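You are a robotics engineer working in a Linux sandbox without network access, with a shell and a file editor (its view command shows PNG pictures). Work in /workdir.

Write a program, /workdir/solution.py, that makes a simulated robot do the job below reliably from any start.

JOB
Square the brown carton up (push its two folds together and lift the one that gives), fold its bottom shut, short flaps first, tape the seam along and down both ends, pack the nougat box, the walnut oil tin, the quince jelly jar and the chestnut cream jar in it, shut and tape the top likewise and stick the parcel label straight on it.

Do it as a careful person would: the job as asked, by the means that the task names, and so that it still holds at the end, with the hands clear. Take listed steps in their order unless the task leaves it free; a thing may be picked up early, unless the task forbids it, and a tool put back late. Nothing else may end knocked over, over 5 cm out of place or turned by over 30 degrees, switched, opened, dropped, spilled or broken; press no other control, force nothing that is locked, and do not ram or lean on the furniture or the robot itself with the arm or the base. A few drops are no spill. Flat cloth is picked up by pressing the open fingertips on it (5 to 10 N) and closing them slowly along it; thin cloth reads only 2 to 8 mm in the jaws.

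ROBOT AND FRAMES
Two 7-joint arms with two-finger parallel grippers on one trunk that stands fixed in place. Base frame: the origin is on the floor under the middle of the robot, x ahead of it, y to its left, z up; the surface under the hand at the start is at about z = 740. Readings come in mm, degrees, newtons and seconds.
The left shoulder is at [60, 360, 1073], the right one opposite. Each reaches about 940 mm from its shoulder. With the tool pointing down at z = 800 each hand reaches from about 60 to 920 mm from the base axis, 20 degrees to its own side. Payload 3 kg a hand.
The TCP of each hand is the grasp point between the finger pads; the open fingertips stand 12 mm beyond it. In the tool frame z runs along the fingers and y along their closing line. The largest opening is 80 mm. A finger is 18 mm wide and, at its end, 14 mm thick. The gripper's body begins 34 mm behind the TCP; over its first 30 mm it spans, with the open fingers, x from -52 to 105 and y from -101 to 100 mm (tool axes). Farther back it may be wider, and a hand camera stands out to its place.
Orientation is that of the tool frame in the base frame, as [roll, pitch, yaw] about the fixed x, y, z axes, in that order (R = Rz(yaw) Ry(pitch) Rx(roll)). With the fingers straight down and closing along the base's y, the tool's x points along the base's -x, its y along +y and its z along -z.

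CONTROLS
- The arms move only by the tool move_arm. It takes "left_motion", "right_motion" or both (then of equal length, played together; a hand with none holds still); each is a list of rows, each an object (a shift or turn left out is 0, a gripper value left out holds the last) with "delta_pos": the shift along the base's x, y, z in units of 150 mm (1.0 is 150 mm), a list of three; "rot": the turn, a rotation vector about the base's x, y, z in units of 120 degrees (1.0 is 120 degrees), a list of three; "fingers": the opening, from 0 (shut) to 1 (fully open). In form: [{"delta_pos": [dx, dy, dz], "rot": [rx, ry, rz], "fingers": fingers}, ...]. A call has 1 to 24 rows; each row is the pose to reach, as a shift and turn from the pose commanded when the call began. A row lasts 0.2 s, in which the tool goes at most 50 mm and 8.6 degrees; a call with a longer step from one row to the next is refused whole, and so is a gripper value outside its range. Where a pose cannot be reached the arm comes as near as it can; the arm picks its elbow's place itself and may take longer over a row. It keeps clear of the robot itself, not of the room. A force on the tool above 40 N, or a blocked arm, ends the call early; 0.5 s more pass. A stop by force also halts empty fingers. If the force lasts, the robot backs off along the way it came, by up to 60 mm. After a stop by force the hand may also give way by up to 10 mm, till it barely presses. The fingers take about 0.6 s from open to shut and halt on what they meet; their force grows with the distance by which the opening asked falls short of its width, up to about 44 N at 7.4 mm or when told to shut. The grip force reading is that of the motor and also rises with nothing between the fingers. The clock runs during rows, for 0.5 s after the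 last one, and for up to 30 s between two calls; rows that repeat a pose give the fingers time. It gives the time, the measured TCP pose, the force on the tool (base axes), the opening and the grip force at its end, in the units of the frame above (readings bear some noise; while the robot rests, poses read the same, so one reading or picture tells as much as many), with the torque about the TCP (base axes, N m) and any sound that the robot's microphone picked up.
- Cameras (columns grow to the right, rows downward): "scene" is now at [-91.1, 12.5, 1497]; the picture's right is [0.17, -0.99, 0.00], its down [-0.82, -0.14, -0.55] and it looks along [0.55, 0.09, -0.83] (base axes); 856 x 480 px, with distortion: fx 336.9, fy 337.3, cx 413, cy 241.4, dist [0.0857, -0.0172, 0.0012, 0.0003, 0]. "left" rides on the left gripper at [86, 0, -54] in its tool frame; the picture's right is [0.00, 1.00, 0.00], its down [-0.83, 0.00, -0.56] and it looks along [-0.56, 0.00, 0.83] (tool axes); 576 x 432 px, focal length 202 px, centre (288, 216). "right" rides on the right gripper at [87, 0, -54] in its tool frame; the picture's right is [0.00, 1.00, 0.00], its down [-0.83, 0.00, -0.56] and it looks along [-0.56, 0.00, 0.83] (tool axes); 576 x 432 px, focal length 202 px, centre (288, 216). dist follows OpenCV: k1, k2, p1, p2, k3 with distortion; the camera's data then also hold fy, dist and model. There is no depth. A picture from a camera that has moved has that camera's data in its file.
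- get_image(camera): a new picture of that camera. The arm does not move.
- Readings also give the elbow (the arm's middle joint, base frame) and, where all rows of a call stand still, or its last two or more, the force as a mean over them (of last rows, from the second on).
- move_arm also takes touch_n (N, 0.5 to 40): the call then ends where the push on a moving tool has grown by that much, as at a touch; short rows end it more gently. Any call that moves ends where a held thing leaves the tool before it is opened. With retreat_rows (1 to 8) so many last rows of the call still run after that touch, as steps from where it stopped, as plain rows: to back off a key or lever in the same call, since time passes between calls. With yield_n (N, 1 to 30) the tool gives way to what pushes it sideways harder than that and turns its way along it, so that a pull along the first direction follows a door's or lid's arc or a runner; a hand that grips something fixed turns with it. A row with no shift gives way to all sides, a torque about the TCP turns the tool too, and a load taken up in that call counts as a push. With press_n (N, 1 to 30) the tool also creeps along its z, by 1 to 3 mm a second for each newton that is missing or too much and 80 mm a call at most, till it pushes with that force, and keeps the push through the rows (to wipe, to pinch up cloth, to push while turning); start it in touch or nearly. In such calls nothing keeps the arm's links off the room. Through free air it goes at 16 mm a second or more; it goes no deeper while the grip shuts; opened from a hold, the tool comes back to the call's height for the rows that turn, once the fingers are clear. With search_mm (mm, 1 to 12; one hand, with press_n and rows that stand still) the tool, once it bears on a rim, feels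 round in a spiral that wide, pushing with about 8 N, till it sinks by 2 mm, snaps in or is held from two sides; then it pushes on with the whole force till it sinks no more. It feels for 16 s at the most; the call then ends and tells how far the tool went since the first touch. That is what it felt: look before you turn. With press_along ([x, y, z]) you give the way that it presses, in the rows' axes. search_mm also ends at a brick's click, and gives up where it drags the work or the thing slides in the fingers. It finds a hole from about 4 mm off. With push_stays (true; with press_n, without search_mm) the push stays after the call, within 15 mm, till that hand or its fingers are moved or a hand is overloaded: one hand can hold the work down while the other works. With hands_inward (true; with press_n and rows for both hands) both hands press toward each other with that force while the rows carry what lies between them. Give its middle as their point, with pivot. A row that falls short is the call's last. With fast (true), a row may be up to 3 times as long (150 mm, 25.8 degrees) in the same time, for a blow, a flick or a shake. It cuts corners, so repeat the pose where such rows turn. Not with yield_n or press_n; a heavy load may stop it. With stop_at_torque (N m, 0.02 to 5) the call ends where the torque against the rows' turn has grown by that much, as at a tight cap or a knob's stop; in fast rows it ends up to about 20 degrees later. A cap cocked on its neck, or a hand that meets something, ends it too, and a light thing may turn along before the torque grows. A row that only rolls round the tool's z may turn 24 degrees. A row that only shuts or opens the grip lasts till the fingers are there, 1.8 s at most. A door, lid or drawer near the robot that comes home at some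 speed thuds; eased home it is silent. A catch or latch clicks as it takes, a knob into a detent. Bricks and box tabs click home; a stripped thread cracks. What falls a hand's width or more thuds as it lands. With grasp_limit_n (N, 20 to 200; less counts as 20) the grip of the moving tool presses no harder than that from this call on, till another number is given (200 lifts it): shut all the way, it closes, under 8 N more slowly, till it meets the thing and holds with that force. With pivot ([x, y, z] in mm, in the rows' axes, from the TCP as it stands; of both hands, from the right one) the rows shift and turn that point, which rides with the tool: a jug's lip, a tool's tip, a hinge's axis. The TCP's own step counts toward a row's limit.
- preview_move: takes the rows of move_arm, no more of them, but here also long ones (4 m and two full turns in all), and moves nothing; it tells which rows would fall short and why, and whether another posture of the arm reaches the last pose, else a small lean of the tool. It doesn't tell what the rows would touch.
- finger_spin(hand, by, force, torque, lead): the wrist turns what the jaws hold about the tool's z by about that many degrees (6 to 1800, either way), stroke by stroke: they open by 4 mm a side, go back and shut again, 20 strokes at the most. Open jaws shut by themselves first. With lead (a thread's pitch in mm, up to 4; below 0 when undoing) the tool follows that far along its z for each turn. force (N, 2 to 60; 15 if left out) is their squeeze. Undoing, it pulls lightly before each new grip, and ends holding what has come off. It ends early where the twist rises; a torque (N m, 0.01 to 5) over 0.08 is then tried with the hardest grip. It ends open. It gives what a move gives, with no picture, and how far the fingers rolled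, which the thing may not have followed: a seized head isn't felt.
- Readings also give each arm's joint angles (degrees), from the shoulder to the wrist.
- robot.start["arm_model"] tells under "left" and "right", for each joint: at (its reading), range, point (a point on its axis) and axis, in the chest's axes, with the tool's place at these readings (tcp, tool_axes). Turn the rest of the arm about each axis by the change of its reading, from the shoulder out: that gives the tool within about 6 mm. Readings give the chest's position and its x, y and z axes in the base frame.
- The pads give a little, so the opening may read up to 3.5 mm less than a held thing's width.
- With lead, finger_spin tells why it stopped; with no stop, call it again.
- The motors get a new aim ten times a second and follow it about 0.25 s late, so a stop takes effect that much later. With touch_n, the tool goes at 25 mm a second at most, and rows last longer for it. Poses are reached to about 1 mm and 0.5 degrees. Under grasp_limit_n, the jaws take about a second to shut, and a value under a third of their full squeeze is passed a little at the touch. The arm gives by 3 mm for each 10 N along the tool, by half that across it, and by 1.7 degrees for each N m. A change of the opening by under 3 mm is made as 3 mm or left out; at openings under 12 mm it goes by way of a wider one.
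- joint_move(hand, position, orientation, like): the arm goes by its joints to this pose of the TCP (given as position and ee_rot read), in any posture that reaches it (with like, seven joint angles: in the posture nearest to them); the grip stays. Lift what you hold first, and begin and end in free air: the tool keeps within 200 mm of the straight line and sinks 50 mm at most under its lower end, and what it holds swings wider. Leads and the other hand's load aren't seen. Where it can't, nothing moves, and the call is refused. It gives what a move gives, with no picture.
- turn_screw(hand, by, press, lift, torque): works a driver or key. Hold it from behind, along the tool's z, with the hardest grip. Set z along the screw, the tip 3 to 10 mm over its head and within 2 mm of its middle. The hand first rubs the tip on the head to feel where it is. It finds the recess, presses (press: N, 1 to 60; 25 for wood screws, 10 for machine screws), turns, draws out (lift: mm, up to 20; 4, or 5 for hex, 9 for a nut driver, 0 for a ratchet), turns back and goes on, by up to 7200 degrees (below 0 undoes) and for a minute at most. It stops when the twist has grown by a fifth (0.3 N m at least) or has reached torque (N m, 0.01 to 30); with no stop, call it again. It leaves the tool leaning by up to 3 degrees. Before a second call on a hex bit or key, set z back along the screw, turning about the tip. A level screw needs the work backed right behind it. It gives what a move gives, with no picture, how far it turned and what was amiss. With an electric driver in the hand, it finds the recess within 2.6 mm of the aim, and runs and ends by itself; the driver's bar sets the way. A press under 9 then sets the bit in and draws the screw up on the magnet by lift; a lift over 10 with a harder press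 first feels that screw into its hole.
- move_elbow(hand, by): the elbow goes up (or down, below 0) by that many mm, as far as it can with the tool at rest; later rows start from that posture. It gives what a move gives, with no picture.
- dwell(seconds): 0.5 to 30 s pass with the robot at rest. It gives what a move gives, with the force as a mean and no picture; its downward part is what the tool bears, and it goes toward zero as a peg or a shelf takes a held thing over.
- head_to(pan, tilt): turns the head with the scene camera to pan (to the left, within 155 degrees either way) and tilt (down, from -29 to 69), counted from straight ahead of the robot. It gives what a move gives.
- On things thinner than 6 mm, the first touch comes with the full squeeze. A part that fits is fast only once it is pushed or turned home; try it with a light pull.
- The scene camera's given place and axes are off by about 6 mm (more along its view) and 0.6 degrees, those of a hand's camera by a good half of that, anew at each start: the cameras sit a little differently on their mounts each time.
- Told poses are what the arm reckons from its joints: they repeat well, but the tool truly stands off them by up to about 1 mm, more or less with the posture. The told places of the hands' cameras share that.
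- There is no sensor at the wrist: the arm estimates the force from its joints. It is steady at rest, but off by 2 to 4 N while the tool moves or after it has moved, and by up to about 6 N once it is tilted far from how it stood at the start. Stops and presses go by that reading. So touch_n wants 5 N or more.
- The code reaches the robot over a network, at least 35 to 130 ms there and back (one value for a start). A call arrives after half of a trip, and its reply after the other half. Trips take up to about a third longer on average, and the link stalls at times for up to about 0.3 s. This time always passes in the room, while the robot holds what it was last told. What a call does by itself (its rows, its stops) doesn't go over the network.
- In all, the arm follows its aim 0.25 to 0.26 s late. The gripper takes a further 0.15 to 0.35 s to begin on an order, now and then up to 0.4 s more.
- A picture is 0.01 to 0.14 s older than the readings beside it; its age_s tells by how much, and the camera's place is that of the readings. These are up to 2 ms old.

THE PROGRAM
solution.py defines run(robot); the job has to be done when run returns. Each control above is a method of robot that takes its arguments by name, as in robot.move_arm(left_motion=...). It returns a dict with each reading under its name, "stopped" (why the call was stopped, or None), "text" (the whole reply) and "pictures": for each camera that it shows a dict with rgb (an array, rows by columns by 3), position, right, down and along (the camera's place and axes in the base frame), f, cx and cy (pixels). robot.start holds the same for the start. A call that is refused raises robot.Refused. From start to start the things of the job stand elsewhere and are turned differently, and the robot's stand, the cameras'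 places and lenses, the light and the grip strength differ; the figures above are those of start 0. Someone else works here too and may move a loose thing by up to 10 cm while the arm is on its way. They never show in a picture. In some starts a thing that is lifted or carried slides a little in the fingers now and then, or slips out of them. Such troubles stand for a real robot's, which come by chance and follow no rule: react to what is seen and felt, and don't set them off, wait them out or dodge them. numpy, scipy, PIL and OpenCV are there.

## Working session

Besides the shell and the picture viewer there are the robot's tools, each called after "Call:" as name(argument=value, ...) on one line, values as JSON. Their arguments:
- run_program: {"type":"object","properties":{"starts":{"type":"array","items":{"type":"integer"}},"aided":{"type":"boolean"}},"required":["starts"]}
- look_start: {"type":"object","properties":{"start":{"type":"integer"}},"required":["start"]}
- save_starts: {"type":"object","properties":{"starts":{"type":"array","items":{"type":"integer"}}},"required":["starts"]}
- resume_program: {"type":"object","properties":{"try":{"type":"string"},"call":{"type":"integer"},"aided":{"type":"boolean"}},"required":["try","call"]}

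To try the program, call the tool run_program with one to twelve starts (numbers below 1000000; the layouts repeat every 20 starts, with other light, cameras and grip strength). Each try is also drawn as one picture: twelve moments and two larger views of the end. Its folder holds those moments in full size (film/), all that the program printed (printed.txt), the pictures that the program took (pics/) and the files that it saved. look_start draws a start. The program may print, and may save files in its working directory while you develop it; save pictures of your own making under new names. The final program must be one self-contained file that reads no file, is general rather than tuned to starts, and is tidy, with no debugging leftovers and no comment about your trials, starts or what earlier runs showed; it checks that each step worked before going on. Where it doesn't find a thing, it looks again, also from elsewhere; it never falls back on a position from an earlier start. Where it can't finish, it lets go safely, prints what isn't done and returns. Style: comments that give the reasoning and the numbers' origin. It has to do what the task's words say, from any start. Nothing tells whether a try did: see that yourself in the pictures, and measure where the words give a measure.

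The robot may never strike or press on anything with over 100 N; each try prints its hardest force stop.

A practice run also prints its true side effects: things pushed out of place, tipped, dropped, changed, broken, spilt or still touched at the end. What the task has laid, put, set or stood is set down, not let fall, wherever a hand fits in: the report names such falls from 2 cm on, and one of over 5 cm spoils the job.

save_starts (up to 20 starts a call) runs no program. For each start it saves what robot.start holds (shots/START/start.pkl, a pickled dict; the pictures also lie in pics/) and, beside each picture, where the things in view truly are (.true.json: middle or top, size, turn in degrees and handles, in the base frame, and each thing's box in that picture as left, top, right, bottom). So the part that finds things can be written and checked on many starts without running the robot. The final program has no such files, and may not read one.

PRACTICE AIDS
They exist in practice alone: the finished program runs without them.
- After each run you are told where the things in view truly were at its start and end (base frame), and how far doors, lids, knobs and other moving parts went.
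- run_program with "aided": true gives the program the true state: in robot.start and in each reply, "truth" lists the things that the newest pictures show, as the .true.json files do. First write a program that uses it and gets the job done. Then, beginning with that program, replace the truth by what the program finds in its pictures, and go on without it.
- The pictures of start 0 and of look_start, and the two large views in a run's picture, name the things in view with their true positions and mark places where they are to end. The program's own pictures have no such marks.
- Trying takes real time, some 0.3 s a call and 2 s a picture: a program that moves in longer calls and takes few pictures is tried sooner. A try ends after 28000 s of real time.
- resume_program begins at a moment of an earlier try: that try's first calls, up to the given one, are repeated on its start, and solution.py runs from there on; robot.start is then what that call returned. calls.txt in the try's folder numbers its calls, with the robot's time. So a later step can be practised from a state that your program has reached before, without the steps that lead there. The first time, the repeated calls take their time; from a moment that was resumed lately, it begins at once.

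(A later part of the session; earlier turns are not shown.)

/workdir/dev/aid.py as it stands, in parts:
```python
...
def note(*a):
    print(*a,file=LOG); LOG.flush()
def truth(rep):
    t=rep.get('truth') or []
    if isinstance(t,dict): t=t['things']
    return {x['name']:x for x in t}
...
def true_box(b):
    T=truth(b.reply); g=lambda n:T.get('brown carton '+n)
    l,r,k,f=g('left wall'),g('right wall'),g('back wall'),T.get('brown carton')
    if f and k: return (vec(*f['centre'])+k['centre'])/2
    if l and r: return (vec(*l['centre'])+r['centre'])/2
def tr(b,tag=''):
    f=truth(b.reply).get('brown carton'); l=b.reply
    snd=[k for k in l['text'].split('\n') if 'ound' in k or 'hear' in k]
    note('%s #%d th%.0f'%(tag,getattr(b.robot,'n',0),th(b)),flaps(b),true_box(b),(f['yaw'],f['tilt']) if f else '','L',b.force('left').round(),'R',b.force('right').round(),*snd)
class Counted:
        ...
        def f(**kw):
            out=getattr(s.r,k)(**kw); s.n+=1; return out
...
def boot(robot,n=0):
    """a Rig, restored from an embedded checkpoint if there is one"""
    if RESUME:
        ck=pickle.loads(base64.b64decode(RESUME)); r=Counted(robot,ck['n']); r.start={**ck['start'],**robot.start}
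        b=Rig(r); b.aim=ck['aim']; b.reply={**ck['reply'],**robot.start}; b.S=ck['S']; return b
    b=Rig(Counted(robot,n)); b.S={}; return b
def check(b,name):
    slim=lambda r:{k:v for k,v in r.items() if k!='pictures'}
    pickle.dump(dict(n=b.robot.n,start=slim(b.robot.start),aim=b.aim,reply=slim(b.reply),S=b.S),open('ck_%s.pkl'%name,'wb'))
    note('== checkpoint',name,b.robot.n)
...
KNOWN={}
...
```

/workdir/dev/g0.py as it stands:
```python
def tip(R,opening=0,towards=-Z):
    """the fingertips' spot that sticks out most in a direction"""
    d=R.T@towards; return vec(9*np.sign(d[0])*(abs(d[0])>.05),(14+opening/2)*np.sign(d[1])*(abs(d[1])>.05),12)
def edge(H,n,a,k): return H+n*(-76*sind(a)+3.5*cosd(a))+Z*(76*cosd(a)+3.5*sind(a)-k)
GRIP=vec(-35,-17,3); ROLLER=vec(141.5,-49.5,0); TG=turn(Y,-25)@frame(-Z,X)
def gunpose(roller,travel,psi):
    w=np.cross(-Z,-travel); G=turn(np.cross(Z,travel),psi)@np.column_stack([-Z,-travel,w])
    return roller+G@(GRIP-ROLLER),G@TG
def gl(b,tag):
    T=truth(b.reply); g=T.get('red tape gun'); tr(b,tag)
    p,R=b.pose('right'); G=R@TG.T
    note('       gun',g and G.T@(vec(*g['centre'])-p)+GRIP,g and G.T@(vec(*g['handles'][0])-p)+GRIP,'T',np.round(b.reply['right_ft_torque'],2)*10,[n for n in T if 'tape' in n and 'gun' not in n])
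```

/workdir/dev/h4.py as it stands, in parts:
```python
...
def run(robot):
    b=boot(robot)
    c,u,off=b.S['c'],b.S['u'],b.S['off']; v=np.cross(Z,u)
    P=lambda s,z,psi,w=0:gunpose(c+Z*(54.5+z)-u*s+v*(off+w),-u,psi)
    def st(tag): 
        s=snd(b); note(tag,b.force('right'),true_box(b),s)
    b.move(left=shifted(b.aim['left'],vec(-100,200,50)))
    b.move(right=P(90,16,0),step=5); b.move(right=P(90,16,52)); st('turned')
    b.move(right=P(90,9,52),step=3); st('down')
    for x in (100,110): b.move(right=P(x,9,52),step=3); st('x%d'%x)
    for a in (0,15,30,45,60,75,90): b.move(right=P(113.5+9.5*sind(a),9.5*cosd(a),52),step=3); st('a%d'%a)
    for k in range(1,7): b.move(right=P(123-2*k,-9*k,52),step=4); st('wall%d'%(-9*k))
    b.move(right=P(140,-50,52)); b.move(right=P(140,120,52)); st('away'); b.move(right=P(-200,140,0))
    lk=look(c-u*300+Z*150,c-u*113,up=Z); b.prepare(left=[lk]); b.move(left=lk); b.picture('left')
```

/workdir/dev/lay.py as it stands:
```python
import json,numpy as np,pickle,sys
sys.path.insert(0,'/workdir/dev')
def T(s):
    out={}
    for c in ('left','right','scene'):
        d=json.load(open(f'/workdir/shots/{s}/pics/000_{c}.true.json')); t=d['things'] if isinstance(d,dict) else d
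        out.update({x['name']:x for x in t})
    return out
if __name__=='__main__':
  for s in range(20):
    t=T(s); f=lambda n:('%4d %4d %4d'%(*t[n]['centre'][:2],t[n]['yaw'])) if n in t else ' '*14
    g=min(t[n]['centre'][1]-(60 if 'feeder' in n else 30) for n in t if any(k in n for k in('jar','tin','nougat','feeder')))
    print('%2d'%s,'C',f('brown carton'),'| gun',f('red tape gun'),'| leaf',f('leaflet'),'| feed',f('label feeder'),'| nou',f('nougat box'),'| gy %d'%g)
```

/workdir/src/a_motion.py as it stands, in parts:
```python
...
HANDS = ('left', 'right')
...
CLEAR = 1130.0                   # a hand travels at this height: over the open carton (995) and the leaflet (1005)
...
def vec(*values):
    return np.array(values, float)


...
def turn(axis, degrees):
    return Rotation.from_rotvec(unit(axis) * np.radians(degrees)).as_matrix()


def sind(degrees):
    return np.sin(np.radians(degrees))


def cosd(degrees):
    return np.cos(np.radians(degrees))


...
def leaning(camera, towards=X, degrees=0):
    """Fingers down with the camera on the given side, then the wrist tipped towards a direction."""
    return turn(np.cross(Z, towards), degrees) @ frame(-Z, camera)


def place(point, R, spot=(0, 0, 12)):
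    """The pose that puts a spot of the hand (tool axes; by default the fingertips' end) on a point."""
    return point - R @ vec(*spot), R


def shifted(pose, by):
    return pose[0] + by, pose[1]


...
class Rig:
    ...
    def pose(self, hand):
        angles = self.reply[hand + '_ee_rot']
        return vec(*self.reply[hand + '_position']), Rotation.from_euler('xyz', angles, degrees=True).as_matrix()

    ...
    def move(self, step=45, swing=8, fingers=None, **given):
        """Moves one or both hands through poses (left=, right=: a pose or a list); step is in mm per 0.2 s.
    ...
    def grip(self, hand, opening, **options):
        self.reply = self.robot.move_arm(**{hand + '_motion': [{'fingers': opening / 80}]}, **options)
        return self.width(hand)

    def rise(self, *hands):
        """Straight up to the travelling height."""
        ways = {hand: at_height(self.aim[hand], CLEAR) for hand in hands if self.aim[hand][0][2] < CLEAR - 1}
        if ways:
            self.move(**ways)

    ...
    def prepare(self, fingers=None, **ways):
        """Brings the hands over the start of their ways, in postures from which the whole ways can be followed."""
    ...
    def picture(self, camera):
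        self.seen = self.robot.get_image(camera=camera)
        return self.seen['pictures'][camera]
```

Call:
resume_program(try="049_start6", call=175, aided=true)

```text
start 6: the program ran to its end; ended at 371 s after 26 calls; force stops 0; side effects: pc gun is still touched; picture: runs/052_start6/film.png
truly, at the start (base frame, mm): brown carton middle [485.0, -125.0, 742.0], turned -90.0 degrees; nougat box middle [549.0, 222.0, 757.0], turned -14.0 degrees; brown carton inside top [440.0, -125.0, 818.0], turned -90.0 degrees; walnut oil tin middle [487.0, 105.0, 773.0], turned -118.0 degrees; quince jelly jar middle [373.0, 29.0, 771.0], turned -16.0 degrees; chestnut cream jar middle [436.0, 193.0, 771.0], turned 61.0 degrees; parcel label middle [593.0, 110.0, 815.0], turned -90.0 degrees; brown carton back top flap middle [574.0, -275.0, 751.0], turned to 0.0 degrees (shut 90.0, open 0.0); brown carton back wall middle [485.0, -275.0, 751.0], turned to 178.0 degrees (shut 90.0, open 0.0); label feeder middle [631.0, 110.0, 777.0], turned -90.0 degrees; leaflet middle [834.0, -200.0, 873.0], turned -90.0 degrees; brown carton front top flap middle [574.0, -125.0, 742.0], turned to 0.0 degrees (shut 90.0, open 0.0); brown carton left top flap middle [570.0, -90.0, 748.0], turned to 0.0 degrees (shut 90.0, open 0.0); brown carton back bottom flap middle [396.0, -275.0, 751.0], turned to 0.0 degrees (shut 90.0, open 0.0); brown carton left wall middle [485.0, -90.0, 748.0], turned to 2.0 degrees (shut 90.0, open 0.0); red tape gun middle [514.0, -526.0, 769.0], turned 10.0 degrees
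truly, at the end (base frame, mm): brown carton middle [439.0, -261.0, 866.0], turned -90.0 degrees; nougat box middle [549.0, 222.0, 757.0], turned -14.0 degrees; brown carton inside top [516.0, -261.0, 911.0], turned -90.0 degrees; walnut oil tin middle [487.0, 105.0, 773.0], turned -118.0 degrees; quince jelly jar middle [373.0, 29.0, 771.0], turned -16.0 degrees; chestnut cream jar middle [436.0, 193.0, 771.0], turned 61.0 degrees; red tape gun middle [500.0, -496.0, 1203.0], turned -3.0 degrees; brown carton left wall middle [516.0, -149.0, 866.0], turned to 90.1 degrees (shut 90.0, open 0.0); brown carton left bottom flap middle [516.0, -187.0, 913.0], turned to 89.9 degrees (shut 90.0, open 0.0); brown carton left top flap middle [516.0, -149.0, 782.0], turned to -0.0 degrees (shut 90.0, open 0.0); label feeder middle [631.0, 110.0, 777.0], turned -90.0 degrees; brown carton back bottom flap middle [554.0, -260.0, 918.0], turned to 88.7 degrees (shut 90.0, open 0.0); brown carton front bottom flap middle [477.0, -261.0, 917.0], turned to 90.3 degrees (shut 90.0, open 0.0); brown carton back wall middle [592.0, -260.0, 866.0], turned to 89.9 degrees (shut 90.0, open 0.0); brown carton back top flap middle [592.0, -260.0, 778.0], turned to 1.4 degrees (shut 90.0, open 0.0); brown carton front top flap middle [438.0, -261.0, 778.0], turned to -0.5 degrees (shut 90.0, open 0.0)
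truly, parts that move: brown carton back top flap turns from 90 (shut) to 0 (open) degrees: 0 at the start, 0 to 1.4 on the way, 1.4 at the end; brown carton back wall turns from 90 (shut) to 0 (open) degrees: 178 at the start, 89.8 to 178 on the way, 89.9 at the end; brown carton front top flap turns from 90 (shut) to 0 (open) degrees: 0 at the start, -0.5 to 0 on the way, -0.5 at the end; brown carton left top flap turns from 90 (shut) to 0 (open) degrees: 0 at the start, 0 to 0 on the way, -0 at the end; brown carton back bottom flap turns from 90 (shut) to 0 (open) degrees: 0 at the start, 0 to 88.8 on the way, 88.7 at the end; brown carton left wall turns from 90 (shut) to 0 (open) degrees: 2 at the start, 2 to 90.2 on the way, 90.1 at the end; brown carton left bottom flap turns from 90 (shut) to 0 (open) degrees: 89.7 at the start, 89.7 to 90 on the way, 89.9 at the end; brown carton front bottom flap turns from 90 (shut) to 0 (open) degrees: 89.7 at the start, 89.7 to 90.3 on the way, 90.3 at the end
```

```bash
cd /workdir; CROP=380,40,720,280 dev/show 1 1 1
```

```text
turned [-2.6  0.6 -3.5] [ 516.5 -246.5  866. ] []
down [-1.9  0.9  0.8] [ 516.5 -246.5  866. ] []
x100 [-2.1 -0.8  0.8] [ 516.5 -246.5  866. ] []
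x110 [-4.1  1.7  2.1] [ 516.5 -246.5  866. ] ['heard: rip']
a0 [-3.7 -0.1 -2.8] [ 516.5 -246.5  866. ] []
a15 [-3.1 -1.1 -2.7] [ 516.5 -246.5  866. ] []
a30 [-1.8 -0.1 -3.3] [ 516.5 -246.5  866. ] []
a45 [-1.5 -0.2 -3.4] [ 516.5 -246.5  866. ] []
a60 [-1.5  0.2 -3.8] [ 516.5 -246.5  866. ] []
a75 [-3.1 -0.3 -2.9] [ 516.5 -246.5  866. ] []
a90 [-2.1  1.1 -4.1] [ 516.5 -246.5  866. ] []
wall-9 [-2.7  0.9 -3.3] [ 516. -251.  866.] []
wall-18 [-1.2  0.8 -2. ] [ 516. -253.  866.] []
wall-27 [-2.8  0.4 -1.5] [ 516.  -254.5  866. ] []
wall-36 [-1.1  1.  -1.9] [ 516.  -256.5  866. ] []
wall-45 [-3.4  0.4 -3. ] [ 516. -259.  866.] []
wall-54 [-2.4  1.  -2.4] [ 515.5 -260.5  866. ] []
away [-4.2  1.9 -4.1] [ 515.5 -260.5  866. ] ['heard: snap']
plan left 21 [ 23.  -1.  -2. 131. 100.  72.  49.]
swing left [ 23.  -1.  -2. 131. 100.  72.  49.] None
```

View /workdir/v/a.jpg

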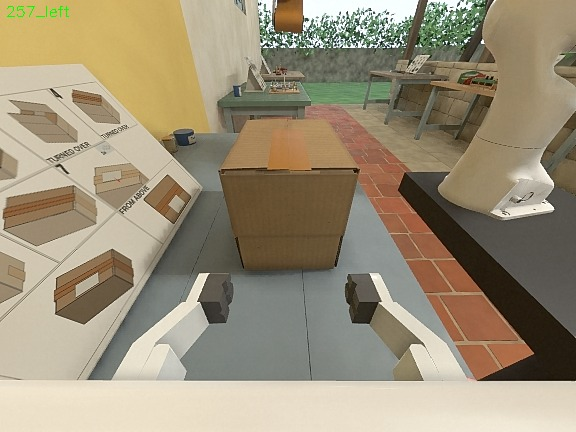

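```bash
cd /workdir
python3 dev/lay.py 2>&1 | head -30; cat dev/f2.py | head -60; cat dev/f4.py; tail -2 runs/052_start6/calls.txt
cat > dev/h5.py <<'E'
def pose_now(b):
    KNOWN.update(truth(b.reply)); T=truth(b.reply)
    if 'brown carton' not in T or true_box(b) is None:
        b.picture('scene'); b.reply={**b.reply,'truth':b.seen['truth']}; T=truth(b.reply)
    return true_box(b),turn(Z,T['brown carton']['yaw'])@X
def spin(b,c,u,to,top):
    v=np.cross(Z,u)
    n=max((u,-u,v,-v),key=lambda d:-d[0]); long_=abs(n@v)>.7
    t=np.cross(n,Z); half,arm=(78.5,85) if long_ else (113.5,55)
    ways={}
    for hand,s,lean in (('left',1,25),('right',-1,10)):
        R=leaning(n*s,n*s,lean); p=c+s*(n*half+t*arm); p[2]=top-25
        p0=place(p,R,(-9,0,12)); w=[shifted(p0,n*s*20+Z*70),shifted(p0,n*s*20),p0]
        for k in range(1,7):
            Q=turn(Z,-15*k); w.append((c+(to-c)*k/6+Q@(p0[0]-c),Q@R))
        w+=[shifted(w[-1],Q@n*s*15),shifted(w[-1],Q@n*s*15+Z*70)]; ways[hand]=w
    b.prepare(fingers=0,**ways)
    for i,j,step in ((0,1,45),(1,2,20),(2,3,5),(3,6,12),(6,9,12),(9,11,20)):
        b.move(step=step,**{h:w[i:j] for h,w in ways.items()}); tr(b,'spin%d'%j)
def run(robot):
    b=boot(robot,201)
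    g=vec(575,-715,769); G=turn(Z,10); pick=(g+G@GRIP,G@TG)
    b.prepare(left=[(vec(450,300,CLEAR),leaning(-X))])
    b.prepare(right=[pick]); b.move(right=shifted(pick,Z*40)); note(b.move(right=shifted(pick,-Z*5),step=3,touch_n=5),b.pose('right')[0]-pick[0]); b.grip('right',60); b.move(right=shifted(pick,Z*60)); gl(b,'down')
    note(truth(b.reply)['red tape gun']); check(b,'gundown')
    to=vec(515,-247,866)
    for k in range(2):
        b.rise('left','right'); c,u=pose_now(b); note(c,u); spin(b,c,u,to,920.5)
    b.rise('left','right'); c,u=pose_now(b); note(c,u); check(b,'spun')
E
dev/mk src/a_motion.py dev/aid.py dev/g0.py dev/h5.py
```

```text
 0 C  420  -57  -92 | gun  402 -414   13 | leaf  712 -142  -91 | feed  506  142  -79 | nou  260  105 -107 | gy 72
 1 C  409 -202  -98 | gun  401 -617   13 | leaf  663 -262 -104 | feed  484  137  -78 | nou  369  122   90 | gy -45
 2 C                | gun  475 -437   16 | leaf  814 -179  -87 | feed  601  149  -75 | nou  454  354   41 | gy 89
 3 C  559 -110 -111 | gun                | leaf                | feed  672  131 -115 | nou  510  194  128 | gy 28
 4 C  385  -75  -90 | gun                | leaf  734 -150  -90 | feed  531  160  -90 | nou  411  174  -61 | gy 49
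 5 C  389 -236  -78 | gun                | leaf  717 -340  -93 | feed  577   32  -68 | nou  380   33  178 | gy -93
 6 C  485 -125  -90 | gun  514 -526   10 | leaf  834 -200  -90 | feed  631  110  -90 | nou  549  222  -14 | gy -1
 7 C  421 -110  -64 | gun                | leaf  792 -160  -83 | feed  587  139  -82 | nou  330  257  119 | gy 50
 8 C  558 -106  -74 | gun                | leaf  867 -241  -81 | feed  625  121  -93 | nou  417  208   -9 | gy -18
 9 C  535 -125  -90 | gun                | leaf                | feed  681  110  -90 | nou  557  164  108 | gy 19
10 C                | gun  411 -544   11 | leaf                | feed  573  132 -101 | nou  280  222 -166 | gy -41
11 C  425 -163  -66 | gun                | leaf  791 -169  -87 | feed  576   76  -84 | nou  551  262   19 | gy 16
12 C  356  -67  -91 | gun                | leaf  806   18  -94 | feed  431  171  -95 | nou  301  184   35 | gy 111
13 C  505 -144  -99 | gun                | leaf                | feed  635  194  -77 | nou  505   42  -88 | gy 12
14 C                | gun                | leaf  734 -250  -90 | feed  531   60  -90 | nou  349   55   97 | gy 0
15 C  488 -181  -96 | gun                | leaf                | feed  680   37  -65 | nou  538   51  -99 | gy -29
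16 C  385  -75  -90 | gun                | leaf  734 -150  -90 | feed  531  160  -90 | nou  395  267   75 | gy 80
17 C  525  -28  -81 | gun                | leaf  793 -116  -88 | feed                | nou  374  145  -99 | gy 115
18 C  535 -176  -71 | gun                | leaf                | feed  698  105  -90 | nou  608  236 -176 | gy 0
19 C  682 -180  -85 | gun                | leaf                | feed  774  144  -97 | nou  628  192 -124 | gy -41
def squeeze(c,u,side,az,k,skew,rolled,g=45,half=113.5):
    out=u*side; R=turn(u,az)@leaning(out,out,g)
    return place(c+out*(half-k),turn(u,-rolled)@turn(np.cross(u,Z),skew)@R,(-9,0,12))
def quarter(b,c0,c1,u,az,skew,top=905,K=5):
    def S(*steps): return {h:[squeeze(c,u,s,az,k,skew,r) for c,r,k in steps] for h,s in(('left',-1),('right',1))}
    up0,up1=vec(*c0[:2],top),vec(*c1[:2],top)
    arc=[(up0+(up1-up0)*s,90*s,K) for s in np.linspace(0,1,13)]
    b.prepare(fingers=40,**S((c0,0,-25),(c0,0,K),*arc,(c1,90,K),(c1,90,-25)))
    b.move(**S((c0,0,-25))); tr(b,'pre')
    b.move(**S((c0,0,-3)),step=4); tr(b,'near')
    b.move(**S((c0,0,K)),step=2); tr(b,'squeezed')
    b.move(**S(arc[0]),step=15); tr(b,'lifted')
    b.move(**S(*arc),swing=5); tr(b,'turned'); b.picture('scene')
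    b.move(**S((c1+Z*10,90,K)),step=15); tr(b,'low')
    b.move(**S((c1,90,K)),step=3); tr(b,'down')
    b.move(**S((c1,90,-25)),step=4); tr(b,'released')
    b.rise('left','right'); tr(b,'up')
def run(robot):
    b=boot(robot,69)
    tr(b); c=true_box(b); u=turn(Z,-89)@X
    quarter(b,c,vec(c[0],c[1],866.5),u,30,th(b)-90)
    b.picture('scene'); b.reply=b.robot.dwell(seconds=1); tr(b)
    check(b,'up')
def run(robot):
    b=boot(robot,69)
    if 'dry' in str(type(robot)).lower(): c=vec(486.5,-243,817); t=77
    else: c=true_box(b); t=th(b)
    u=turn(Z,-89)@X; w=np.cross(Z,u); d=u*cosd(t)+Z*sind(t)
    edge=c+w*127; edge[2]=740
    mid=c-u*111.7-w*(123-13)+d*15
    R=frame(w*cosd(22)-d*sind(22),d)
    def at(a,lift=0):
        Q=turn(u,-a); return edge+Q@(mid-edge)+Z*lift-w*205*a/90,Q@R
    pre=shifted(at(0),-R[:,2]*45)
    arc=[at(a,1*(0<a<90)) for a in np.linspace(0,90,19)]
    b.prepare(right=[(vec(450,-600,CLEAR),leaning(-X))]); b.prepare(fingers=30,left=[pre]+arc)
    b.move(left=pre); b.move(left=arc[0],step=10); b.picture('left')
    note(b.grip('left',0)); tr(b,'pinched')
    for i in range(3,19,3):
        b.move(left=arc[i-2:i+1],swing=4); tr(b,'a%d'%(i*5))
    b.grip('left',30); tr(b,'open')
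    b.move(left=shifted(arc[-1],-arc[-1][1][:,2]*50),step=10); b.rise('left'); tr(b,'up')
    check(b,'up'); b.picture('scene')
200 371.2 s move_arm
201 371.3 s get_image
```

Call:
resume_program(try="052_start6", call=201, aided=true)

```text
start 6: the program crashed; ended at 390 s after 9 calls; force stops 0; side effects: none; picture: runs/053_start6/film.png
truly, at the start (base frame, mm): brown carton middle [485.0, -125.0, 742.0], turned -90.0 degrees; nougat box middle [549.0, 222.0, 757.0], turned -14.0 degrees; brown carton inside top [440.0, -125.0, 818.0], turned -90.0 degrees; walnut oil tin middle [487.0, 105.0, 773.0], turned -118.0 degrees; quince jelly jar middle [373.0, 29.0, 771.0], turned -16.0 degrees; chestnut cream jar middle [436.0, 193.0, 771.0], turned 61.0 degrees; parcel label middle [593.0, 110.0, 815.0], turned -90.0 degrees; brown carton back top flap middle [574.0, -275.0, 751.0], turned to 0.0 degrees (shut 90.0, open 0.0); brown carton back wall middle [485.0, -275.0, 751.0], turned to 178.0 degrees (shut 90.0, open 0.0); label feeder middle [631.0, 110.0, 777.0], turned -90.0 degrees; leaflet middle [834.0, -200.0, 873.0], turned -90.0 degrees; brown carton front top flap middle [574.0, -125.0, 742.0], turned to 0.0 degrees (shut 90.0, open 0.0); brown carton left top flap middle [570.0, -90.0, 748.0], turned to 0.0 degrees (shut 90.0, open 0.0); brown carton back bottom flap middle [396.0, -275.0, 751.0], turned to 0.0 degrees (shut 90.0, open 0.0); brown carton left wall middle [485.0, -90.0, 748.0], turned to 2.0 degrees (shut 90.0, open 0.0); red tape gun middle [514.0, -526.0, 769.0], turned 10.0 degrees
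truly, at the end (base frame, mm): brown carton middle [439.0, -261.0, 866.0], turned -90.0 degrees; nougat box middle [549.0, 222.0, 757.0], turned -14.0 degrees; brown carton inside top [516.0, -261.0, 911.0], turned -90.0 degrees; walnut oil tin middle [487.0, 105.0, 773.0], turned -118.0 degrees; quince jelly jar middle [373.0, 29.0, 771.0], turned -16.0 degrees; chestnut cream jar middle [436.0, 193.0, 771.0], turned 61.0 degrees; parcel label middle [593.0, 110.0, 815.0], turned -90.0 degrees; red tape gun middle [575.0, -718.0, 769.0], turned 12.0 degrees; label feeder middle [631.0, 110.0, 777.0], turned -90.0 degrees
truly, parts that move: brown carton back top flap turns from 90 (shut) to 0 (open) degrees: 0 at the start, 0 to 1.4 on the way, 1.4 at the end; brown carton back wall turns from 90 (shut) to 0 (open) degrees: 178 at the start, 89.8 to 178 on the way, 89.9 at the end; brown carton front top flap turns from 90 (shut) to 0 (open) degrees: 0 at the start, -0.4 to 0 on the way, -0.4 at the end; brown carton left top flap turns from 90 (shut) to 0 (open) degrees: 0 at the start, 0 to 0 on the way, -0 at the end; brown carton back bottom flap turns from 90 (shut) to 0 (open) degrees: 0 at the start, 0 to 88.8 on the way, 88.7 at the end; brown carton left wall turns from 90 (shut) to 0 (open) degrees: 2 at the start, 2 to 90.2 on the way, 90.1 at the end; brown carton left bottom flap turns from 90 (shut) to 0 (open) degrees: 89.7 at the start, 89.7 to 90 on the way, 89.9 at the end; brown carton front bottom flap turns from 90 (shut) to 0 (open) degrees: 89.7 at the start, 89.7 to 90.3 on the way, 90.3 at the end
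Traceback (most recent call last):
  File "solution.py", line 375, in run
    b.rise('left','right'); c,u=pose_now(b); note(c,u); spin(b,c,u,to,920.5)
                                                        ~~~~^^^^^^^^^^^^^^^^
  File "solution.py", line 359, in spin
    R=leaning(n*s,n*s,lean); p=c+s*(n*half+t*arm); p[2]=top-25
                               ~^~~~~~~~~~~~~~~~~
TypeError: unsupported operand type(s) for +: 'NoneType' and 'float'
```

```bash
cd /workdir; dev/show
```

```text
plan left 24 [ 13. -29.  -3. 139.  -2.  70.  10.]
swing left [ 12. -29.  -3. 139.  -2.  70.  10.] None
plan right -2 [-38.   2.  -4. 113.  25.  52. 114.]
swing right [-23.   2. -19. 113.  25.  52. 115.] None
True [ 1.  -0.2 35.1]
down #208 th-1 r90 /  None (-90.0, 90) L [-0.  1. -1.] R [0. 0. 1.]
       gun [  1.1  -3.4 -58.5] [-91.9 -23.5 -59.1] T [-0.7  1.9  0.5] []
{'name': 'red tape gun', 'centre': [575.0, -718.0, 769.0], 'size': [307.0, 125.0, 58.0], 'yaw': 12.0, 'tilt': 0, 'foot_top_z': [740.0, 798.0], 'handles': [[487.0, -754.0, 769.0]]}
== checkpoint gundown 208
None [ 0. -1.  0.]
```

```bash
cd /workdir; python3 - <<'E'
s=open('dev/h5.py').read()
a=s.index("def pose_now"); b=s.index("def spin")
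s=s[:a]+'''def pose_now(b):
    T=truth(b.robot.get_image(camera='scene')); f=T['brown carton']; u=turn(Z,f['yaw'])@X
    return vec(*f['centre'])+np.cross(Z,u)*76.8*(1 if f['centre'][2]>830 else -1),u
'''+s[b:]
a=s.index("    b=boot(robot,201)"); b=s.index("    to=vec")
s=s[:a]+"    b=boot(robot)\n"+s[b:]
open('dev/h5.py','w').write(s)
E
dev/rs 53 gundown src/a_motion.py dev/aid.py dev/g0.py dev/h5.py
```

```text
053_start6 call 208
```

Call:
resume_program(try="053_start6", call=208, aided=true)

```text
start 6: the program ran to its end; ended at 437 s after 24 calls; force stops 0; side effects: none; picture: runs/054_start6/film.png
truly, at the start (base frame, mm): brown carton middle [485.0, -125.0, 742.0], turned -90.0 degrees; nougat box middle [549.0, 222.0, 757.0], turned -14.0 degrees; brown carton inside top [440.0, -125.0, 818.0], turned -90.0 degrees; walnut oil tin middle [487.0, 105.0, 773.0], turned -118.0 degrees; quince jelly jar middle [373.0, 29.0, 771.0], turned -16.0 degrees; chestnut cream jar middle [436.0, 193.0, 771.0], turned 61.0 degrees; parcel label middle [593.0, 110.0, 815.0], turned -90.0 degrees; brown carton back top flap middle [574.0, -275.0, 751.0], turned to 0.0 degrees (shut 90.0, open 0.0); brown carton back wall middle [485.0, -275.0, 751.0], turned to 178.0 degrees (shut 90.0, open 0.0); label feeder middle [631.0, 110.0, 777.0], turned -90.0 degrees; leaflet middle [834.0, -200.0, 873.0], turned -90.0 degrees; brown carton front top flap middle [574.0, -125.0, 742.0], turned to 0.0 degrees (shut 90.0, open 0.0); brown carton left top flap middle [570.0, -90.0, 748.0], turned to 0.0 degrees (shut 90.0, open 0.0); brown carton back bottom flap middle [396.0, -275.0, 751.0], turned to 0.0 degrees (shut 90.0, open 0.0);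 brown carton left wall middle [485.0, -90.0, 748.0], turned to 2.0 degrees (shut 90.0, open 0.0); red tape gun middle [514.0, -526.0, 769.0], turned 10.0 degrees
truly, at the end (base frame, mm): brown carton middle [585.0, -248.0, 866.0], turned 89.0 degrees; nougat box middle [549.0, 222.0, 757.0], turned -14.0 degrees; brown carton inside top [508.0, -247.0, 911.0], turned 89.0 degrees; walnut oil tin middle [487.0, 105.0, 773.0], turned -118.0 degrees; quince jelly jar middle [373.0, 29.0, 771.0], turned -16.0 degrees; chestnut cream jar middle [436.0, 193.0, 771.0], turned 61.0 degrees; parcel label middle [593.0, 110.0, 815.0], turned -90.0 degrees; brown carton left bottom flap middle [507.0, -321.0, 913.0], turned to 89.9 degrees (shut 90.0, open 0.0); brown carton right bottom flap middle [509.0, -174.0, 913.0], turned to 89.9 degrees (shut 90.0, open 0.0); brown carton back bottom flap middle [469.0, -247.0, 918.0], turned to 88.7 degrees (shut 90.0, open 0.0); brown carton front bottom flap middle [547.0, -247.0, 917.0], turned to 90.2 degrees (shut 90.0, open 0.0); brown carton left wall middle [507.0, -359.0, 866.0], turned to 90.1 degrees (shut 90.0, open 0.0); brown carton right wall middle [509.0, -136.0, 866.0], turned to 90.1 degrees (shut 90.0, open 0.0); brown carton back wall middle [431.0, -247.0, 866.0], turned to 89.9 degrees (shut 90.0, open 0.0); brown carton left top flap middle [507.0, -359.0, 782.0], turned to -0.0 degrees (shut 90.0, open 0.0); brown carton right top flap middle [509.0, -136.0, 782.0], turned to 0.0 degrees (shut 90.0, open 0.0)
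truly, parts that move: brown carton back top flap turns from 90 (shut) to 0 (open) degrees: 0 at the start, 0 to 1.4 on the way, 1.1 at the end; brown carton back wall turns from 90 (shut) to 0 (open) degrees: 178 at the start, 89.9 to 178 on the way, 89.9 at the end; brown carton front top flap turns from 90 (shut) to 0 (open) degrees: 0 at the start, -0.5 to 0 on the way, -0.4 at the end; brown carton left top flap turns from 90 (shut) to 0 (open) degrees: 0 at the start, 0 to 0 on the way, -0 at the end; brown carton back bottom flap turns from 90 (shut) to 0 (open) degrees: 0 at the start, 0 to 88.7 on the way, 88.7 at the end; brown carton left wall turns from 90 (shut) to 0 (open) degrees: 2 at the start, 2 to 90.1 on the way, 90.1 at the end; brown carton left bottom flap turns from 90 (shut) to 0 (open) degrees: 89.9 at the start, 89.9 to 89.9 on the way, 89.9 at the end; brown carton front bottom flap turns from 90 (shut) to 0 (open) degrees: 90.3 at the start, 90.2 to 90.3 on the way, 90.2 at the end
```

```bash
cd /workdir; dev/show
```

```text
[ 515.8 -261.   866. ] [ 0. -1.  0.]
plan right 21 [  -4.    8.    6.   99.   -0.   84. -178.]
plan left 24 [ 63.   7.  -0. 105. -26.  58.  74.]
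swing left [ 60.   8.   2. 104. -26.  59.  75.] None
swing right [  -7.    8.    9.   98.   -1.   84. -178.] None
spin1 #214 th90 l90 r90 f90 b89 / l-0 f-0 b1 [ 515.5 -260.5  866. ] (-90.0, 90) L [-0.  1. -2.] R [-0. -1.  1.]
spin2 #215 th90 l90 r90 f90 b89 / l-0 f-0 b1 [ 515.5 -260.5  866. ] (-90.0, 90) L [-0.  1. -1.] R [-0.  1.  1.]
spin3 #216 th90 l90 r90 f90 b89 / l-0 f-0 b1 [ 516.  -260.5  866. ] (-90.0, 90) L [ 0.  1. -2.] R [-0.  1.  2.]
spin6 #217 th90 l90 r90 f90 b89 / l-0 f-0 b1 [ 512.5 -257.5  866. ] (-135.0, 90) L [-0.  1. -0.] R [ 1. -2.  0.]
spin9 #218 th90 l90 r90 f90 b89 / l-0 f-0 b1 [ 507.5 -247.   866. ] (-180.0, 90) L [ 0.  3. -2.] R [ 1. -0.  1.]
spin11 #219 th90 l90 r90 f90 b89 / l-0 f-0 b1 [ 508. -247.  866.] (-180.0, 90) L [-0.  2. -1.] R [ 1. -0. -0.]
[ 508.  -246.8  866. ] [-1. -0.  0.]
plan right 24 [   5.   13.   -0.   91.    1.   86. -175.]
plan left 24 [ 66.   7.   1. 105. -27.  61.  79.]
swing left [ 63.   7.   4. 105. -27.  60.  79.] None
swing right [   3.   13.    2.   91.    0.   86. -174.] None
spin1 #225 th90 l90 r90 f90 b89 / l-0 r0 [ 508. -247.  866.] (-180.0, 90) L [-0.  2. -3.] R [-2.  0.  1.]
spin2 #226 th90 l90 r90 f90 b89 / l-0 r0 [ 508. -247.  866.] (-180.0, 90) L [-1.  1. -1.] R [0. 1. 1.]
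spin3 #227 th90 l90 r90 f90 b89 / l-0 r0 [ 508. -247.  866.] (180.0, 90) L [ 0.  0. -2.] R [-0.  1.  2.]
spin6 #228 th90 l90 r90 f90 b89 / l-0 r0 [ 508.5 -250.5  866. ] (135.0, 90) L [ 0. -0. -1.] R [0. 1. 1.]
spin9 #229 th90 l90 r90 f90 b89 / l-0 r0 [ 508.  -247.5  866. ] (90.0, 90) L [-3.  1. -0.] R [-1.  0. -0.]
spin11 #230 th90 l90 r90 f90 b89 / l-0 r0 [ 508.  -247.5  866. ] (89.0, 90) L [ 1.  1. -2.] R [-0.  1.  0.]
[ 508.2 -246.7  866. ] [0. 1. 0.]
== checkpoint spun 232
```

```bash
cd /workdir
cat > dev/h6.py <<'E'
def quarter(b,c,u,h0,h1,contact,K=4,g=45):
    """rolls the top away from the robot; contact: offset from the walls' centre at the start"""
    def S(a,k,lift):
        Q=turn(u,-a); mid=vec(*c[:2],740+h0*cosd(a)+h1*sind(a)+lift); o={}
        for hand,s in (('left',-1),('right',1)):
            out=u*s; R=Q@turn(u,45)@leaning(out,out,g); o[hand]=place(mid+Q@contact+out*(113.5-k),R,(-9,0,12))
        return o
    steps=[S(0,-20,0),S(0,-3,0),S(0,K,0),S(0,K,5)]+[S(a,K,5) for a in range(10,91,10)]+[S(90,K,0),S(90,-20,0)]
    W=lambda i,j:{h:[s[h] for s in steps[i:j]] for h in HANDS}
    b.prepare(fingers=40,**W(0,99))
    for i,j,step in ((0,1,45),(1,2,8),(2,3,2),(3,4,3),(4,7,12),(7,10,12),(10,13,12),(13,14,3),(14,15,6)):
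        b.move(step=step,swing=5,**W(i,j)); tr(b,'q%d'%j)
    b.rise('left','right')
def run(robot):
    b=boot(robot)
    c,u=vec(508,-247,866),turn(Z,-91)@X
    quarter(b,c,u,126,78.5,vec(0,0,0)); check(b,'lying'); b.picture('scene')
    quarter(b,c,u,78.5,54.5,-X*25); check(b,'upright'); b.picture('scene')
E
dev/rs 54 spun src/a_motion.py dev/aid.py dev/g0.py dev/h6.py
```

```text
054_start6 call 232
```

Call:
resume_program(try="054_start6", call=232, aided=true)

```text
start 6: the program ran to its end; ended at 487 s after 28 calls; force stops 0; side effects: none; picture: runs/055_start6/film.png
truly, at the start (base frame, mm): brown carton middle [485.0, -125.0, 742.0], turned -90.0 degrees; nougat box middle [549.0, 222.0, 757.0], turned -14.0 degrees; brown carton inside top [440.0, -125.0, 818.0], turned -90.0 degrees; walnut oil tin middle [487.0, 105.0, 773.0], turned -118.0 degrees; quince jelly jar middle [373.0, 29.0, 771.0], turned -16.0 degrees; chestnut cream jar middle [436.0, 193.0, 771.0], turned 61.0 degrees; parcel label middle [593.0, 110.0, 815.0], turned -90.0 degrees; brown carton back top flap middle [574.0, -275.0, 751.0], turned to 0.0 degrees (shut 90.0, open 0.0); brown carton back wall middle [485.0, -275.0, 751.0], turned to 178.0 degrees (shut 90.0, open 0.0); label feeder middle [631.0, 110.0, 777.0], turned -90.0 degrees; leaflet middle [834.0, -200.0, 873.0], turned -90.0 degrees; brown carton front top flap middle [574.0, -125.0, 742.0], turned to 0.0 degrees (shut 90.0, open 0.0); brown carton left top flap middle [570.0, -90.0, 748.0], turned to 0.0 degrees (shut 90.0, open 0.0); brown carton back bottom flap middle [396.0, -275.0, 751.0], turned to 0.0 degrees (shut 90.0, open 0.0); brown carton left wall middle [485.0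, -90.0, 748.0], turned to 2.0 degrees (shut 90.0, open 0.0); red tape gun middle [514.0, -526.0, 769.0], turned 10.0 degrees
truly, at the end (base frame, mm): brown carton middle [644.0, -250.0, 866.0], turned 88.0 degrees; nougat box middle [549.0, 222.0, 757.0], turned -14.0 degrees; brown carton inside top [568.0, -248.0, 911.0], turned 88.0 degrees; walnut oil tin middle [487.0, 105.0, 773.0], turned -118.0 degrees; quince jelly jar middle [373.0, 29.0, 771.0], turned -16.0 degrees; chestnut cream jar middle [436.0, 193.0, 771.0], turned 61.0 degrees; parcel label middle [593.0, 110.0, 815.0], turned -90.0 degrees; brown carton left bottom flap middle [566.0, -322.0, 913.0], turned to 89.8 degrees (shut 90.0, open 0.0); brown carton right bottom flap middle [570.0, -175.0, 913.0], turned to 89.8 degrees (shut 90.0, open 0.0); brown carton back bottom flap middle [529.0, -248.0, 918.0], turned to 88.7 degrees (shut 90.0, open 0.0); brown carton left wall middle [565.0, -360.0, 866.0], turned to 90.1 degrees (shut 90.0, open 0.0); brown carton right wall middle [570.0, -137.0, 866.0], turned to 90.1 degrees (shut 90.0, open 0.0); brown carton front bottom flap middle [606.0, -249.0, 917.0], turned to 90.1 degrees (shut 90.0, open 0.0); brown carton back wall middle [491.0, -247.0, 866.0], turned to 89.9 degrees (shut 90.0, open 0.0); brown carton left top flap middle [565.0, -360.0, 782.0], turned to 1.2 degrees (shut 90.0, open 0.0); brown carton right top flap middle [571.0, -138.0, 782.0], turned to 1.2 degrees (shut 90.0, open 0.0)
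truly, parts that move: brown carton back top flap turns from 90 (shut) to 0 (open) degrees: 0 at the start, 0 to 1.4 on the way, 0.4 at the end; brown carton back wall turns from 90 (shut) to 0 (open) degrees: 178 at the start, 89.9 to 178 on the way, 89.9 at the end; brown carton front top flap turns from 90 (shut) to 0 (open) degrees: 0 at the start, -0.5 to 0 on the way, -0.1 at the end; brown carton left top flap turns from 90 (shut) to 0 (open) degrees: 0 at the start, 0 to 5.1 on the way, 1.2 at the end; brown carton back bottom flap turns from 90 (shut) to 0 (open) degrees: 0 at the start, 0 to 88.7 on the way, 88.7 at the end; brown carton left wall turns from 90 (shut) to 0 (open) degrees: 2 at the start, 2 to 90.1 on the way, 90.1 at the end; brown carton right bottom flap turns from 90 (shut) to 0 (open) degrees: 89.9 at the start, 89.8 to 89.9 on the way, 89.8 at the end; brown carton front bottom flap turns from 90 (shut) to 0 (open) degrees: 90.3 at the start, 90.1 to 90.3 on the way, 90.1 at the end
```

```bash
cd /workdir; dev/show 2 0.8 2
```

```text
plan right 0 [  16.  -32.  -33.  149.   55.   49. -160.]
plan left 0 [  83.    3.  -32.  119.  107.    5. -162.]
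swing left [  75.    2.  -23.  119.  106.    4. -162.] None
swing right [  17.  -33.  -34.  149.   55.   48. -160.] None
q1 #236 th90 l90 r90 f90 b89 / l-0 r0 [ 508.  -247.5  866. ] (89.0, 90) L [ 1. -1.  2.] R [-1.  1.  1.]
q2 #237 th90 l90 r90 f90 b89 / l-0 r0 [ 508.  -247.5  866. ] (89.0, 90) L [-0.  2. -1.] R [0. 0. 1.]
q3 #238 th90 l90 r90 f90 b89 / l-0 r0 [ 508.  -246.5  866. ] (89.0, 90) L [-1. 10. -1.] R [-0. -6.  2.]
q4 #239 th90 l90 r90 f90 b89 / l-0 r0 [ 508.  -246.5  866. ] (89.0, 90) L [-2.  9. -4.] R [-1. -7.  3.]
q7 #240 th90 l90 r90 f90 b89 / l-0 r0 [ 510.  -246.5  866. ] (89.0, 90) L [ 0. 11. -2.] R [-0. -8.  0.]
q10 #241 th90 l90 r90 f90 b89 / l-0 r0 [ 510.  -246.5  866. ] (89.0, 90) L [ 0. 10.  2.] R [-1. -7.  1.]
q13 #242 th90 l90 r90 / l1 r0 f-0 b1 [ 509. -247.  866.] (89.0, 90) L [-0.  9.  1.] R [-1. -8.  0.]
q14 #243 th90 l90 r90 / l1 r1 f-0 b1 [ 509.  -246.5  866. ] (89.0, 90) L [-2. 10.  1.] R [-0. -8.  1.]
q15 #244 th90 l90 r90 / l1 r1 f-0 b1 [ 509.  -246.5  866. ] (89.0, 90) L [-1. -0.  1.] R [-0.  0.  1.]
== checkpoint lying 245
plan right 0 [  28.  -46.  -45.  155.   38.   40. -148.]
plan left 0 [  80.    0.  -26.  120.  113.    2. -168.]
swing left [  78.    0.  -24.  120.  114.    1. -170.] None
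swing right [  28.  -46.  -45.  155.   38.   40. -148.] None
q1 #250 th90 l90 r90 b89 / l1 r1 b1 [ 509.  -246.5  866. ] (89.0, 90) L [ 1.  3. -2.] R [0. 1. 3.]
q2 #251 th90 l90 r90 b89 / l1 r1 b1 [ 509.  -246.5  866. ] (89.0, 90) L [-2.  2. -2.] R [-0. -0.  2.]
q3 #252 th90 l90 r90 b89 / l1 r1 b1 [ 509. -247.  866.] (89.0, 90) L [ 1. 11.  0.] R [-1. -6.  2.]
q4 #253 th90 l90 r90 b89 / l1 r1 b1 [ 509. -247.  866.] (89.0, 90) L [ 2.  8. -4.] R [-1. -7.  2.]
q7 #254 th90 l90 r90 b89 / l1 r2 b1 [ 540.5 -247.5  880. ] (89.0, 78) L [ 3. 10. -0.] R [ 1. -7.  1.]
q10 #255 th90 l90 r90 b89 / l1 r2 b1 [ 561.5 -247.5  882.5] (89.0, 74) L [-0.  7. -1.] R [-0. -6.  1.]
q13 #256 th90 l90 r90 b89 / l3 r2 b0 [ 567. -247.  866.] (91.0, 90) L [2. 6. 1.] R [-0. -6. -1.]
q14 #257 th90 l90 r90 b89 / l5 r3 b0 [ 570.5 -247.   869. ] (91.0, 88) L [1. 6. 2.] R [ 1. -5.  0.]
q15 #258 th90 l90 r90 b89 / l1 r1 b0 [ 567.5 -248.5  866. ] (88.0, 90) L [-0. -0.  0.] R [1. 2. 1.]
== checkpoint upright 259
```

```bash
cd /workdir; cat > dev/h7.py <<'E'
def run(robot):
    b=boot(robot)
    c,u=vec(508,-247,866),turn(Z,-91)@X
    for name,g,z,K,cam,spot,op in (('side',0,895,4,1,(-9,0,0),40),('edge20',20,895,4,1,(-9,0,12),40),('edge45',45,895,4,1,(-9,0,12),40),('edge45hard',45,895,8,1,(-9,0,12),40),('shut45',45,895,4,1,(-9,0,12),0),('back20',20,900,4,0,None,0)):
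        def S(k,lift):
            o={}
            for hand,s in (('left',-1),('right',1)):
                out=u*s; R=leaning(out if cam else -X,out,g); sp=spot or tip(R,0,-out)
                o[hand]=place(vec(*c[:2],z+lift)+out*(113.5-k),R,sp)
            return o
        if name in('side','back20'):
            b.prepare(fingers=op,**{h:[S(-20,0)[h],S(K,0)[h]] for h in HANDS})
        b.move(fingers=op,**S(-20,0)); b.move(step=8,**S(-3,0)); b.move(step=2,**S(K,0)); tr(b,name)
        b.move(step=3,**S(K,15)); tr(b,'   lift'); b.move(step=3,**S(K,0)); b.move(step=8,**S(-20,0))
E
dev/rs 54 spun src/a_motion.py dev/aid.py dev/g0.py dev/h7.py
```

```text
054_start6 call 232
```

Call:
resume_program(try="054_start6", call=232, aided=true)

```text
start 6: the program ran to its end; ended at 506 s after 43 calls; force stops 0; side effects: none; picture: runs/056_start6/film.png
truly, at the start (base frame, mm): brown carton middle [485.0, -125.0, 742.0], turned -90.0 degrees; nougat box middle [549.0, 222.0, 757.0], turned -14.0 degrees; brown carton inside top [440.0, -125.0, 818.0], turned -90.0 degrees; walnut oil tin middle [487.0, 105.0, 773.0], turned -118.0 degrees; quince jelly jar middle [373.0, 29.0, 771.0], turned -16.0 degrees; chestnut cream jar middle [436.0, 193.0, 771.0], turned 61.0 degrees; parcel label middle [593.0, 110.0, 815.0], turned -90.0 degrees; brown carton back top flap middle [574.0, -275.0, 751.0], turned to 0.0 degrees (shut 90.0, open 0.0); brown carton back wall middle [485.0, -275.0, 751.0], turned to 178.0 degrees (shut 90.0, open 0.0); label feeder middle [631.0, 110.0, 777.0], turned -90.0 degrees; leaflet middle [834.0, -200.0, 873.0], turned -90.0 degrees; brown carton front top flap middle [574.0, -125.0, 742.0], turned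 to 0.0 degrees (shut 90.0, open 0.0); brown carton left top flap middle [570.0, -90.0, 748.0], turned to 0.0 degrees (shut 90.0, open 0.0); brown carton back bottom flap middle [396.0, -275.0, 751.0], turned to 0.0 degrees (shut 90.0, open 0.0); brown carton left wall middle [485.0, -90.0, 748.0], turned to 2.0 degrees (shut 90.0, open 0.0); red tape gun middle [514.0, -526.0, 769.0], turned 10.0 degrees
truly, at the end (base frame, mm): brown carton middle [585.0, -248.0, 866.0], turned 89.0 degrees; nougat box middle [549.0, 222.0, 757.0], turned -14.0 degrees; brown carton inside top [508.0, -247.0, 911.0], turned 89.0 degrees; walnut oil tin middle [487.0, 105.0, 773.0], turned -118.0 degrees; quince jelly jar middle [373.0, 29.0, 771.0], turned -16.0 degrees; chestnut cream jar middle [436.0, 193.0, 771.0], turned 61.0 degrees; parcel label middle [593.0, 110.0, 815.0], turned -90.0 degrees; brown carton right wall middle [510.0, -135.0, 866.0], turned to 90.1 degrees (shut 90.0, open 0.0); brown carton left wall middle [506.0, -359.0, 866.0], turned to 90.1 degrees (shut 90.0, open 0.0); brown carton right bottom flap middle [510.0, -173.0, 913.0], turned to 89.8 degrees (shut 90.0, open 0.0); brown carton left bottom flap middle [506.0, -320.0, 913.0], turned to 89.8 degrees (shut 90.0, open 0.0); brown carton left top flap middle [506.0, -359.0, 782.0], turned to -0.0 degrees (shut 90.0, open 0.0); brown carton right top flap middle [510.0, -135.0, 782.0], turned to 0.0 degrees (shut 90.0, open 0.0); brown carton front bottom flap middle [547.0, -247.0, 917.0], turned to 90.1 degrees (shut 90.0, open 0.0); brown carton back bottom flap middle [469.0, -246.0, 918.0], turned to 88.7 degrees (shut 90.0, open 0.0); brown carton back wall middle [431.0, -246.0, 866.0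], turned to 89.9 degrees (shut 90.0, open 0.0)
truly, parts that move: brown carton back top flap turns from 90 (shut) to 0 (open) degrees: 0 at the start, 0 to 0 on the way, 0 at the end; brown carton back wall turns from 90 (shut) to 0 (open) degrees: 178 at the start, 89.9 to 178 on the way, 89.9 at the end; brown carton front top flap turns from 90 (shut) to 0 (open) degrees: 0 at the start, 0 to 0 on the way, 0 at the end; brown carton left top flap turns from 90 (shut) to 0 (open) degrees: 0 at the start, 0 to 0 on the way, -0 at the end; brown carton back bottom flap turns from 90 (shut) to 0 (open) degrees: 0 at the start, 0 to 88.7 on the way, 88.7 at the end; brown carton left wall turns from 90 (shut) to 0 (open) degrees: 2 at the start, 2 to 90.2 on the way, 90.1 at the end; brown carton left bottom flap turns from 90 (shut) to 0 (open) degrees: 89.9 at the start, 89.8 to 89.9 on the way, 89.8 at the end; brown carton right bottom flap turns from 90 (shut) to 0 (open) degrees: 89.9 at the start, 89.8 to 89.9 on the way, 89.8 at the end
```

```bash
cd /workdir; dev/show | grep -v '^plan\|^swing' | sed 's/th90.*\[ 5/[ 5/'
```

```text
side #238 [ 509.5 -246.5  866. ] (89.0, 90) L [-2. 17. -1.] R [ -2. -14.   4.]
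   lift #239 [ 509.5 -247.   880. ] (89.0, 90) L [ 1. 15. -3.] R [ -0. -13.   0.]
edge20 #244 [ 508.5 -246.5  866. ] (89.0, 90) L [ 1. 11.  1.] R [ -2. -10.   0.]
   lift #245 [ 508.5 -246.5  866. ] (89.0, 90) L [ 1. 10. -3.] R [ 0. -9.  0.]
edge45 #250 [ 508.5 -247.5  866. ] (89.0, 90) L [ 1. 10.  1.] R [-0. -8.  2.]
   lift #251 [ 508.5 -247.   866. ] (89.0, 90) L [-0. 12. -3.] R [-0. -8.  1.]
edge45hard #256 [ 508.5 -247.5  866. ] (89.0, 90) L [ 0. 20. -2.] R [ -1. -17.   1.]
   lift #257 [ 508.5 -247.5  866. ] (89.0, 90) L [ 1. 20. -2.] R [ -0. -16.   1.]
shut45 #262 [ 508.5 -247.5  866. ] (89.0, 90) L [-0. 10.  0.] R [ 1. -8.  1.]
   lift #263 [ 508.5 -247.5  866. ] (89.0, 90) L [ 0. 10. -2.] R [ 0. -8.  1.]
back20 #272 [ 509.  -247.5  867. ] (89.0, 90) L [1. 8. 0.] R [-1. -7.  0.]
   lift #273 [ 509.  -246.5  881. ] (89.0, 90) L [-0.  7. -1.] R [ 0. -6. -1.]
```

```bash
cd /workdir; cat > dev/h7.py <<'E'
def run(robot):
    b=boot(robot)
    c,u=vec(508,-247,866),turn(Z,-91)@X
    for name,g,z,K,cam,op in (('back35',35,885,4,0,0),('back45open',45,866,5,0,80),('back60open',60,866,5,0,80),('back75',75,875,5,0,0),('end90',90,885,5,-1,0),('edge80',80,880,5,-1,0)):
        def S(k,lift):
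            o={}
            for hand,s in (('left',-1),('right',1)):
                out=u*s; R=leaning(out*cam if cam else -X,out,g); sp=tip(R,op,-out)
                o[hand]=place(vec(*c[:2],z+lift)+out*(113.5-k),R,sp)
            return o
        try:
            if name in('back35','back75','end90'):
                b.prepare(fingers=op,**{h:[S(-20,0)[h],S(K,0)[h]] for h in HANDS})
            b.move(fingers=op,**S(-20,0)); b.move(step=8,**S(-3,0)); b.move(step=2,**S(K,0)); tr(b,name)
            b.move(step=3,**S(K,15)); tr(b,'   lift'); b.move(step=3,**S(K,0)); b.move(step=8,**S(-20,0))
        except Exception as e: note(name,e)
E
dev/rs 54 spun src/a_motion.py dev/aid.py dev/g0.py dev/h7.py
```

```text
054_start6 call 232
```

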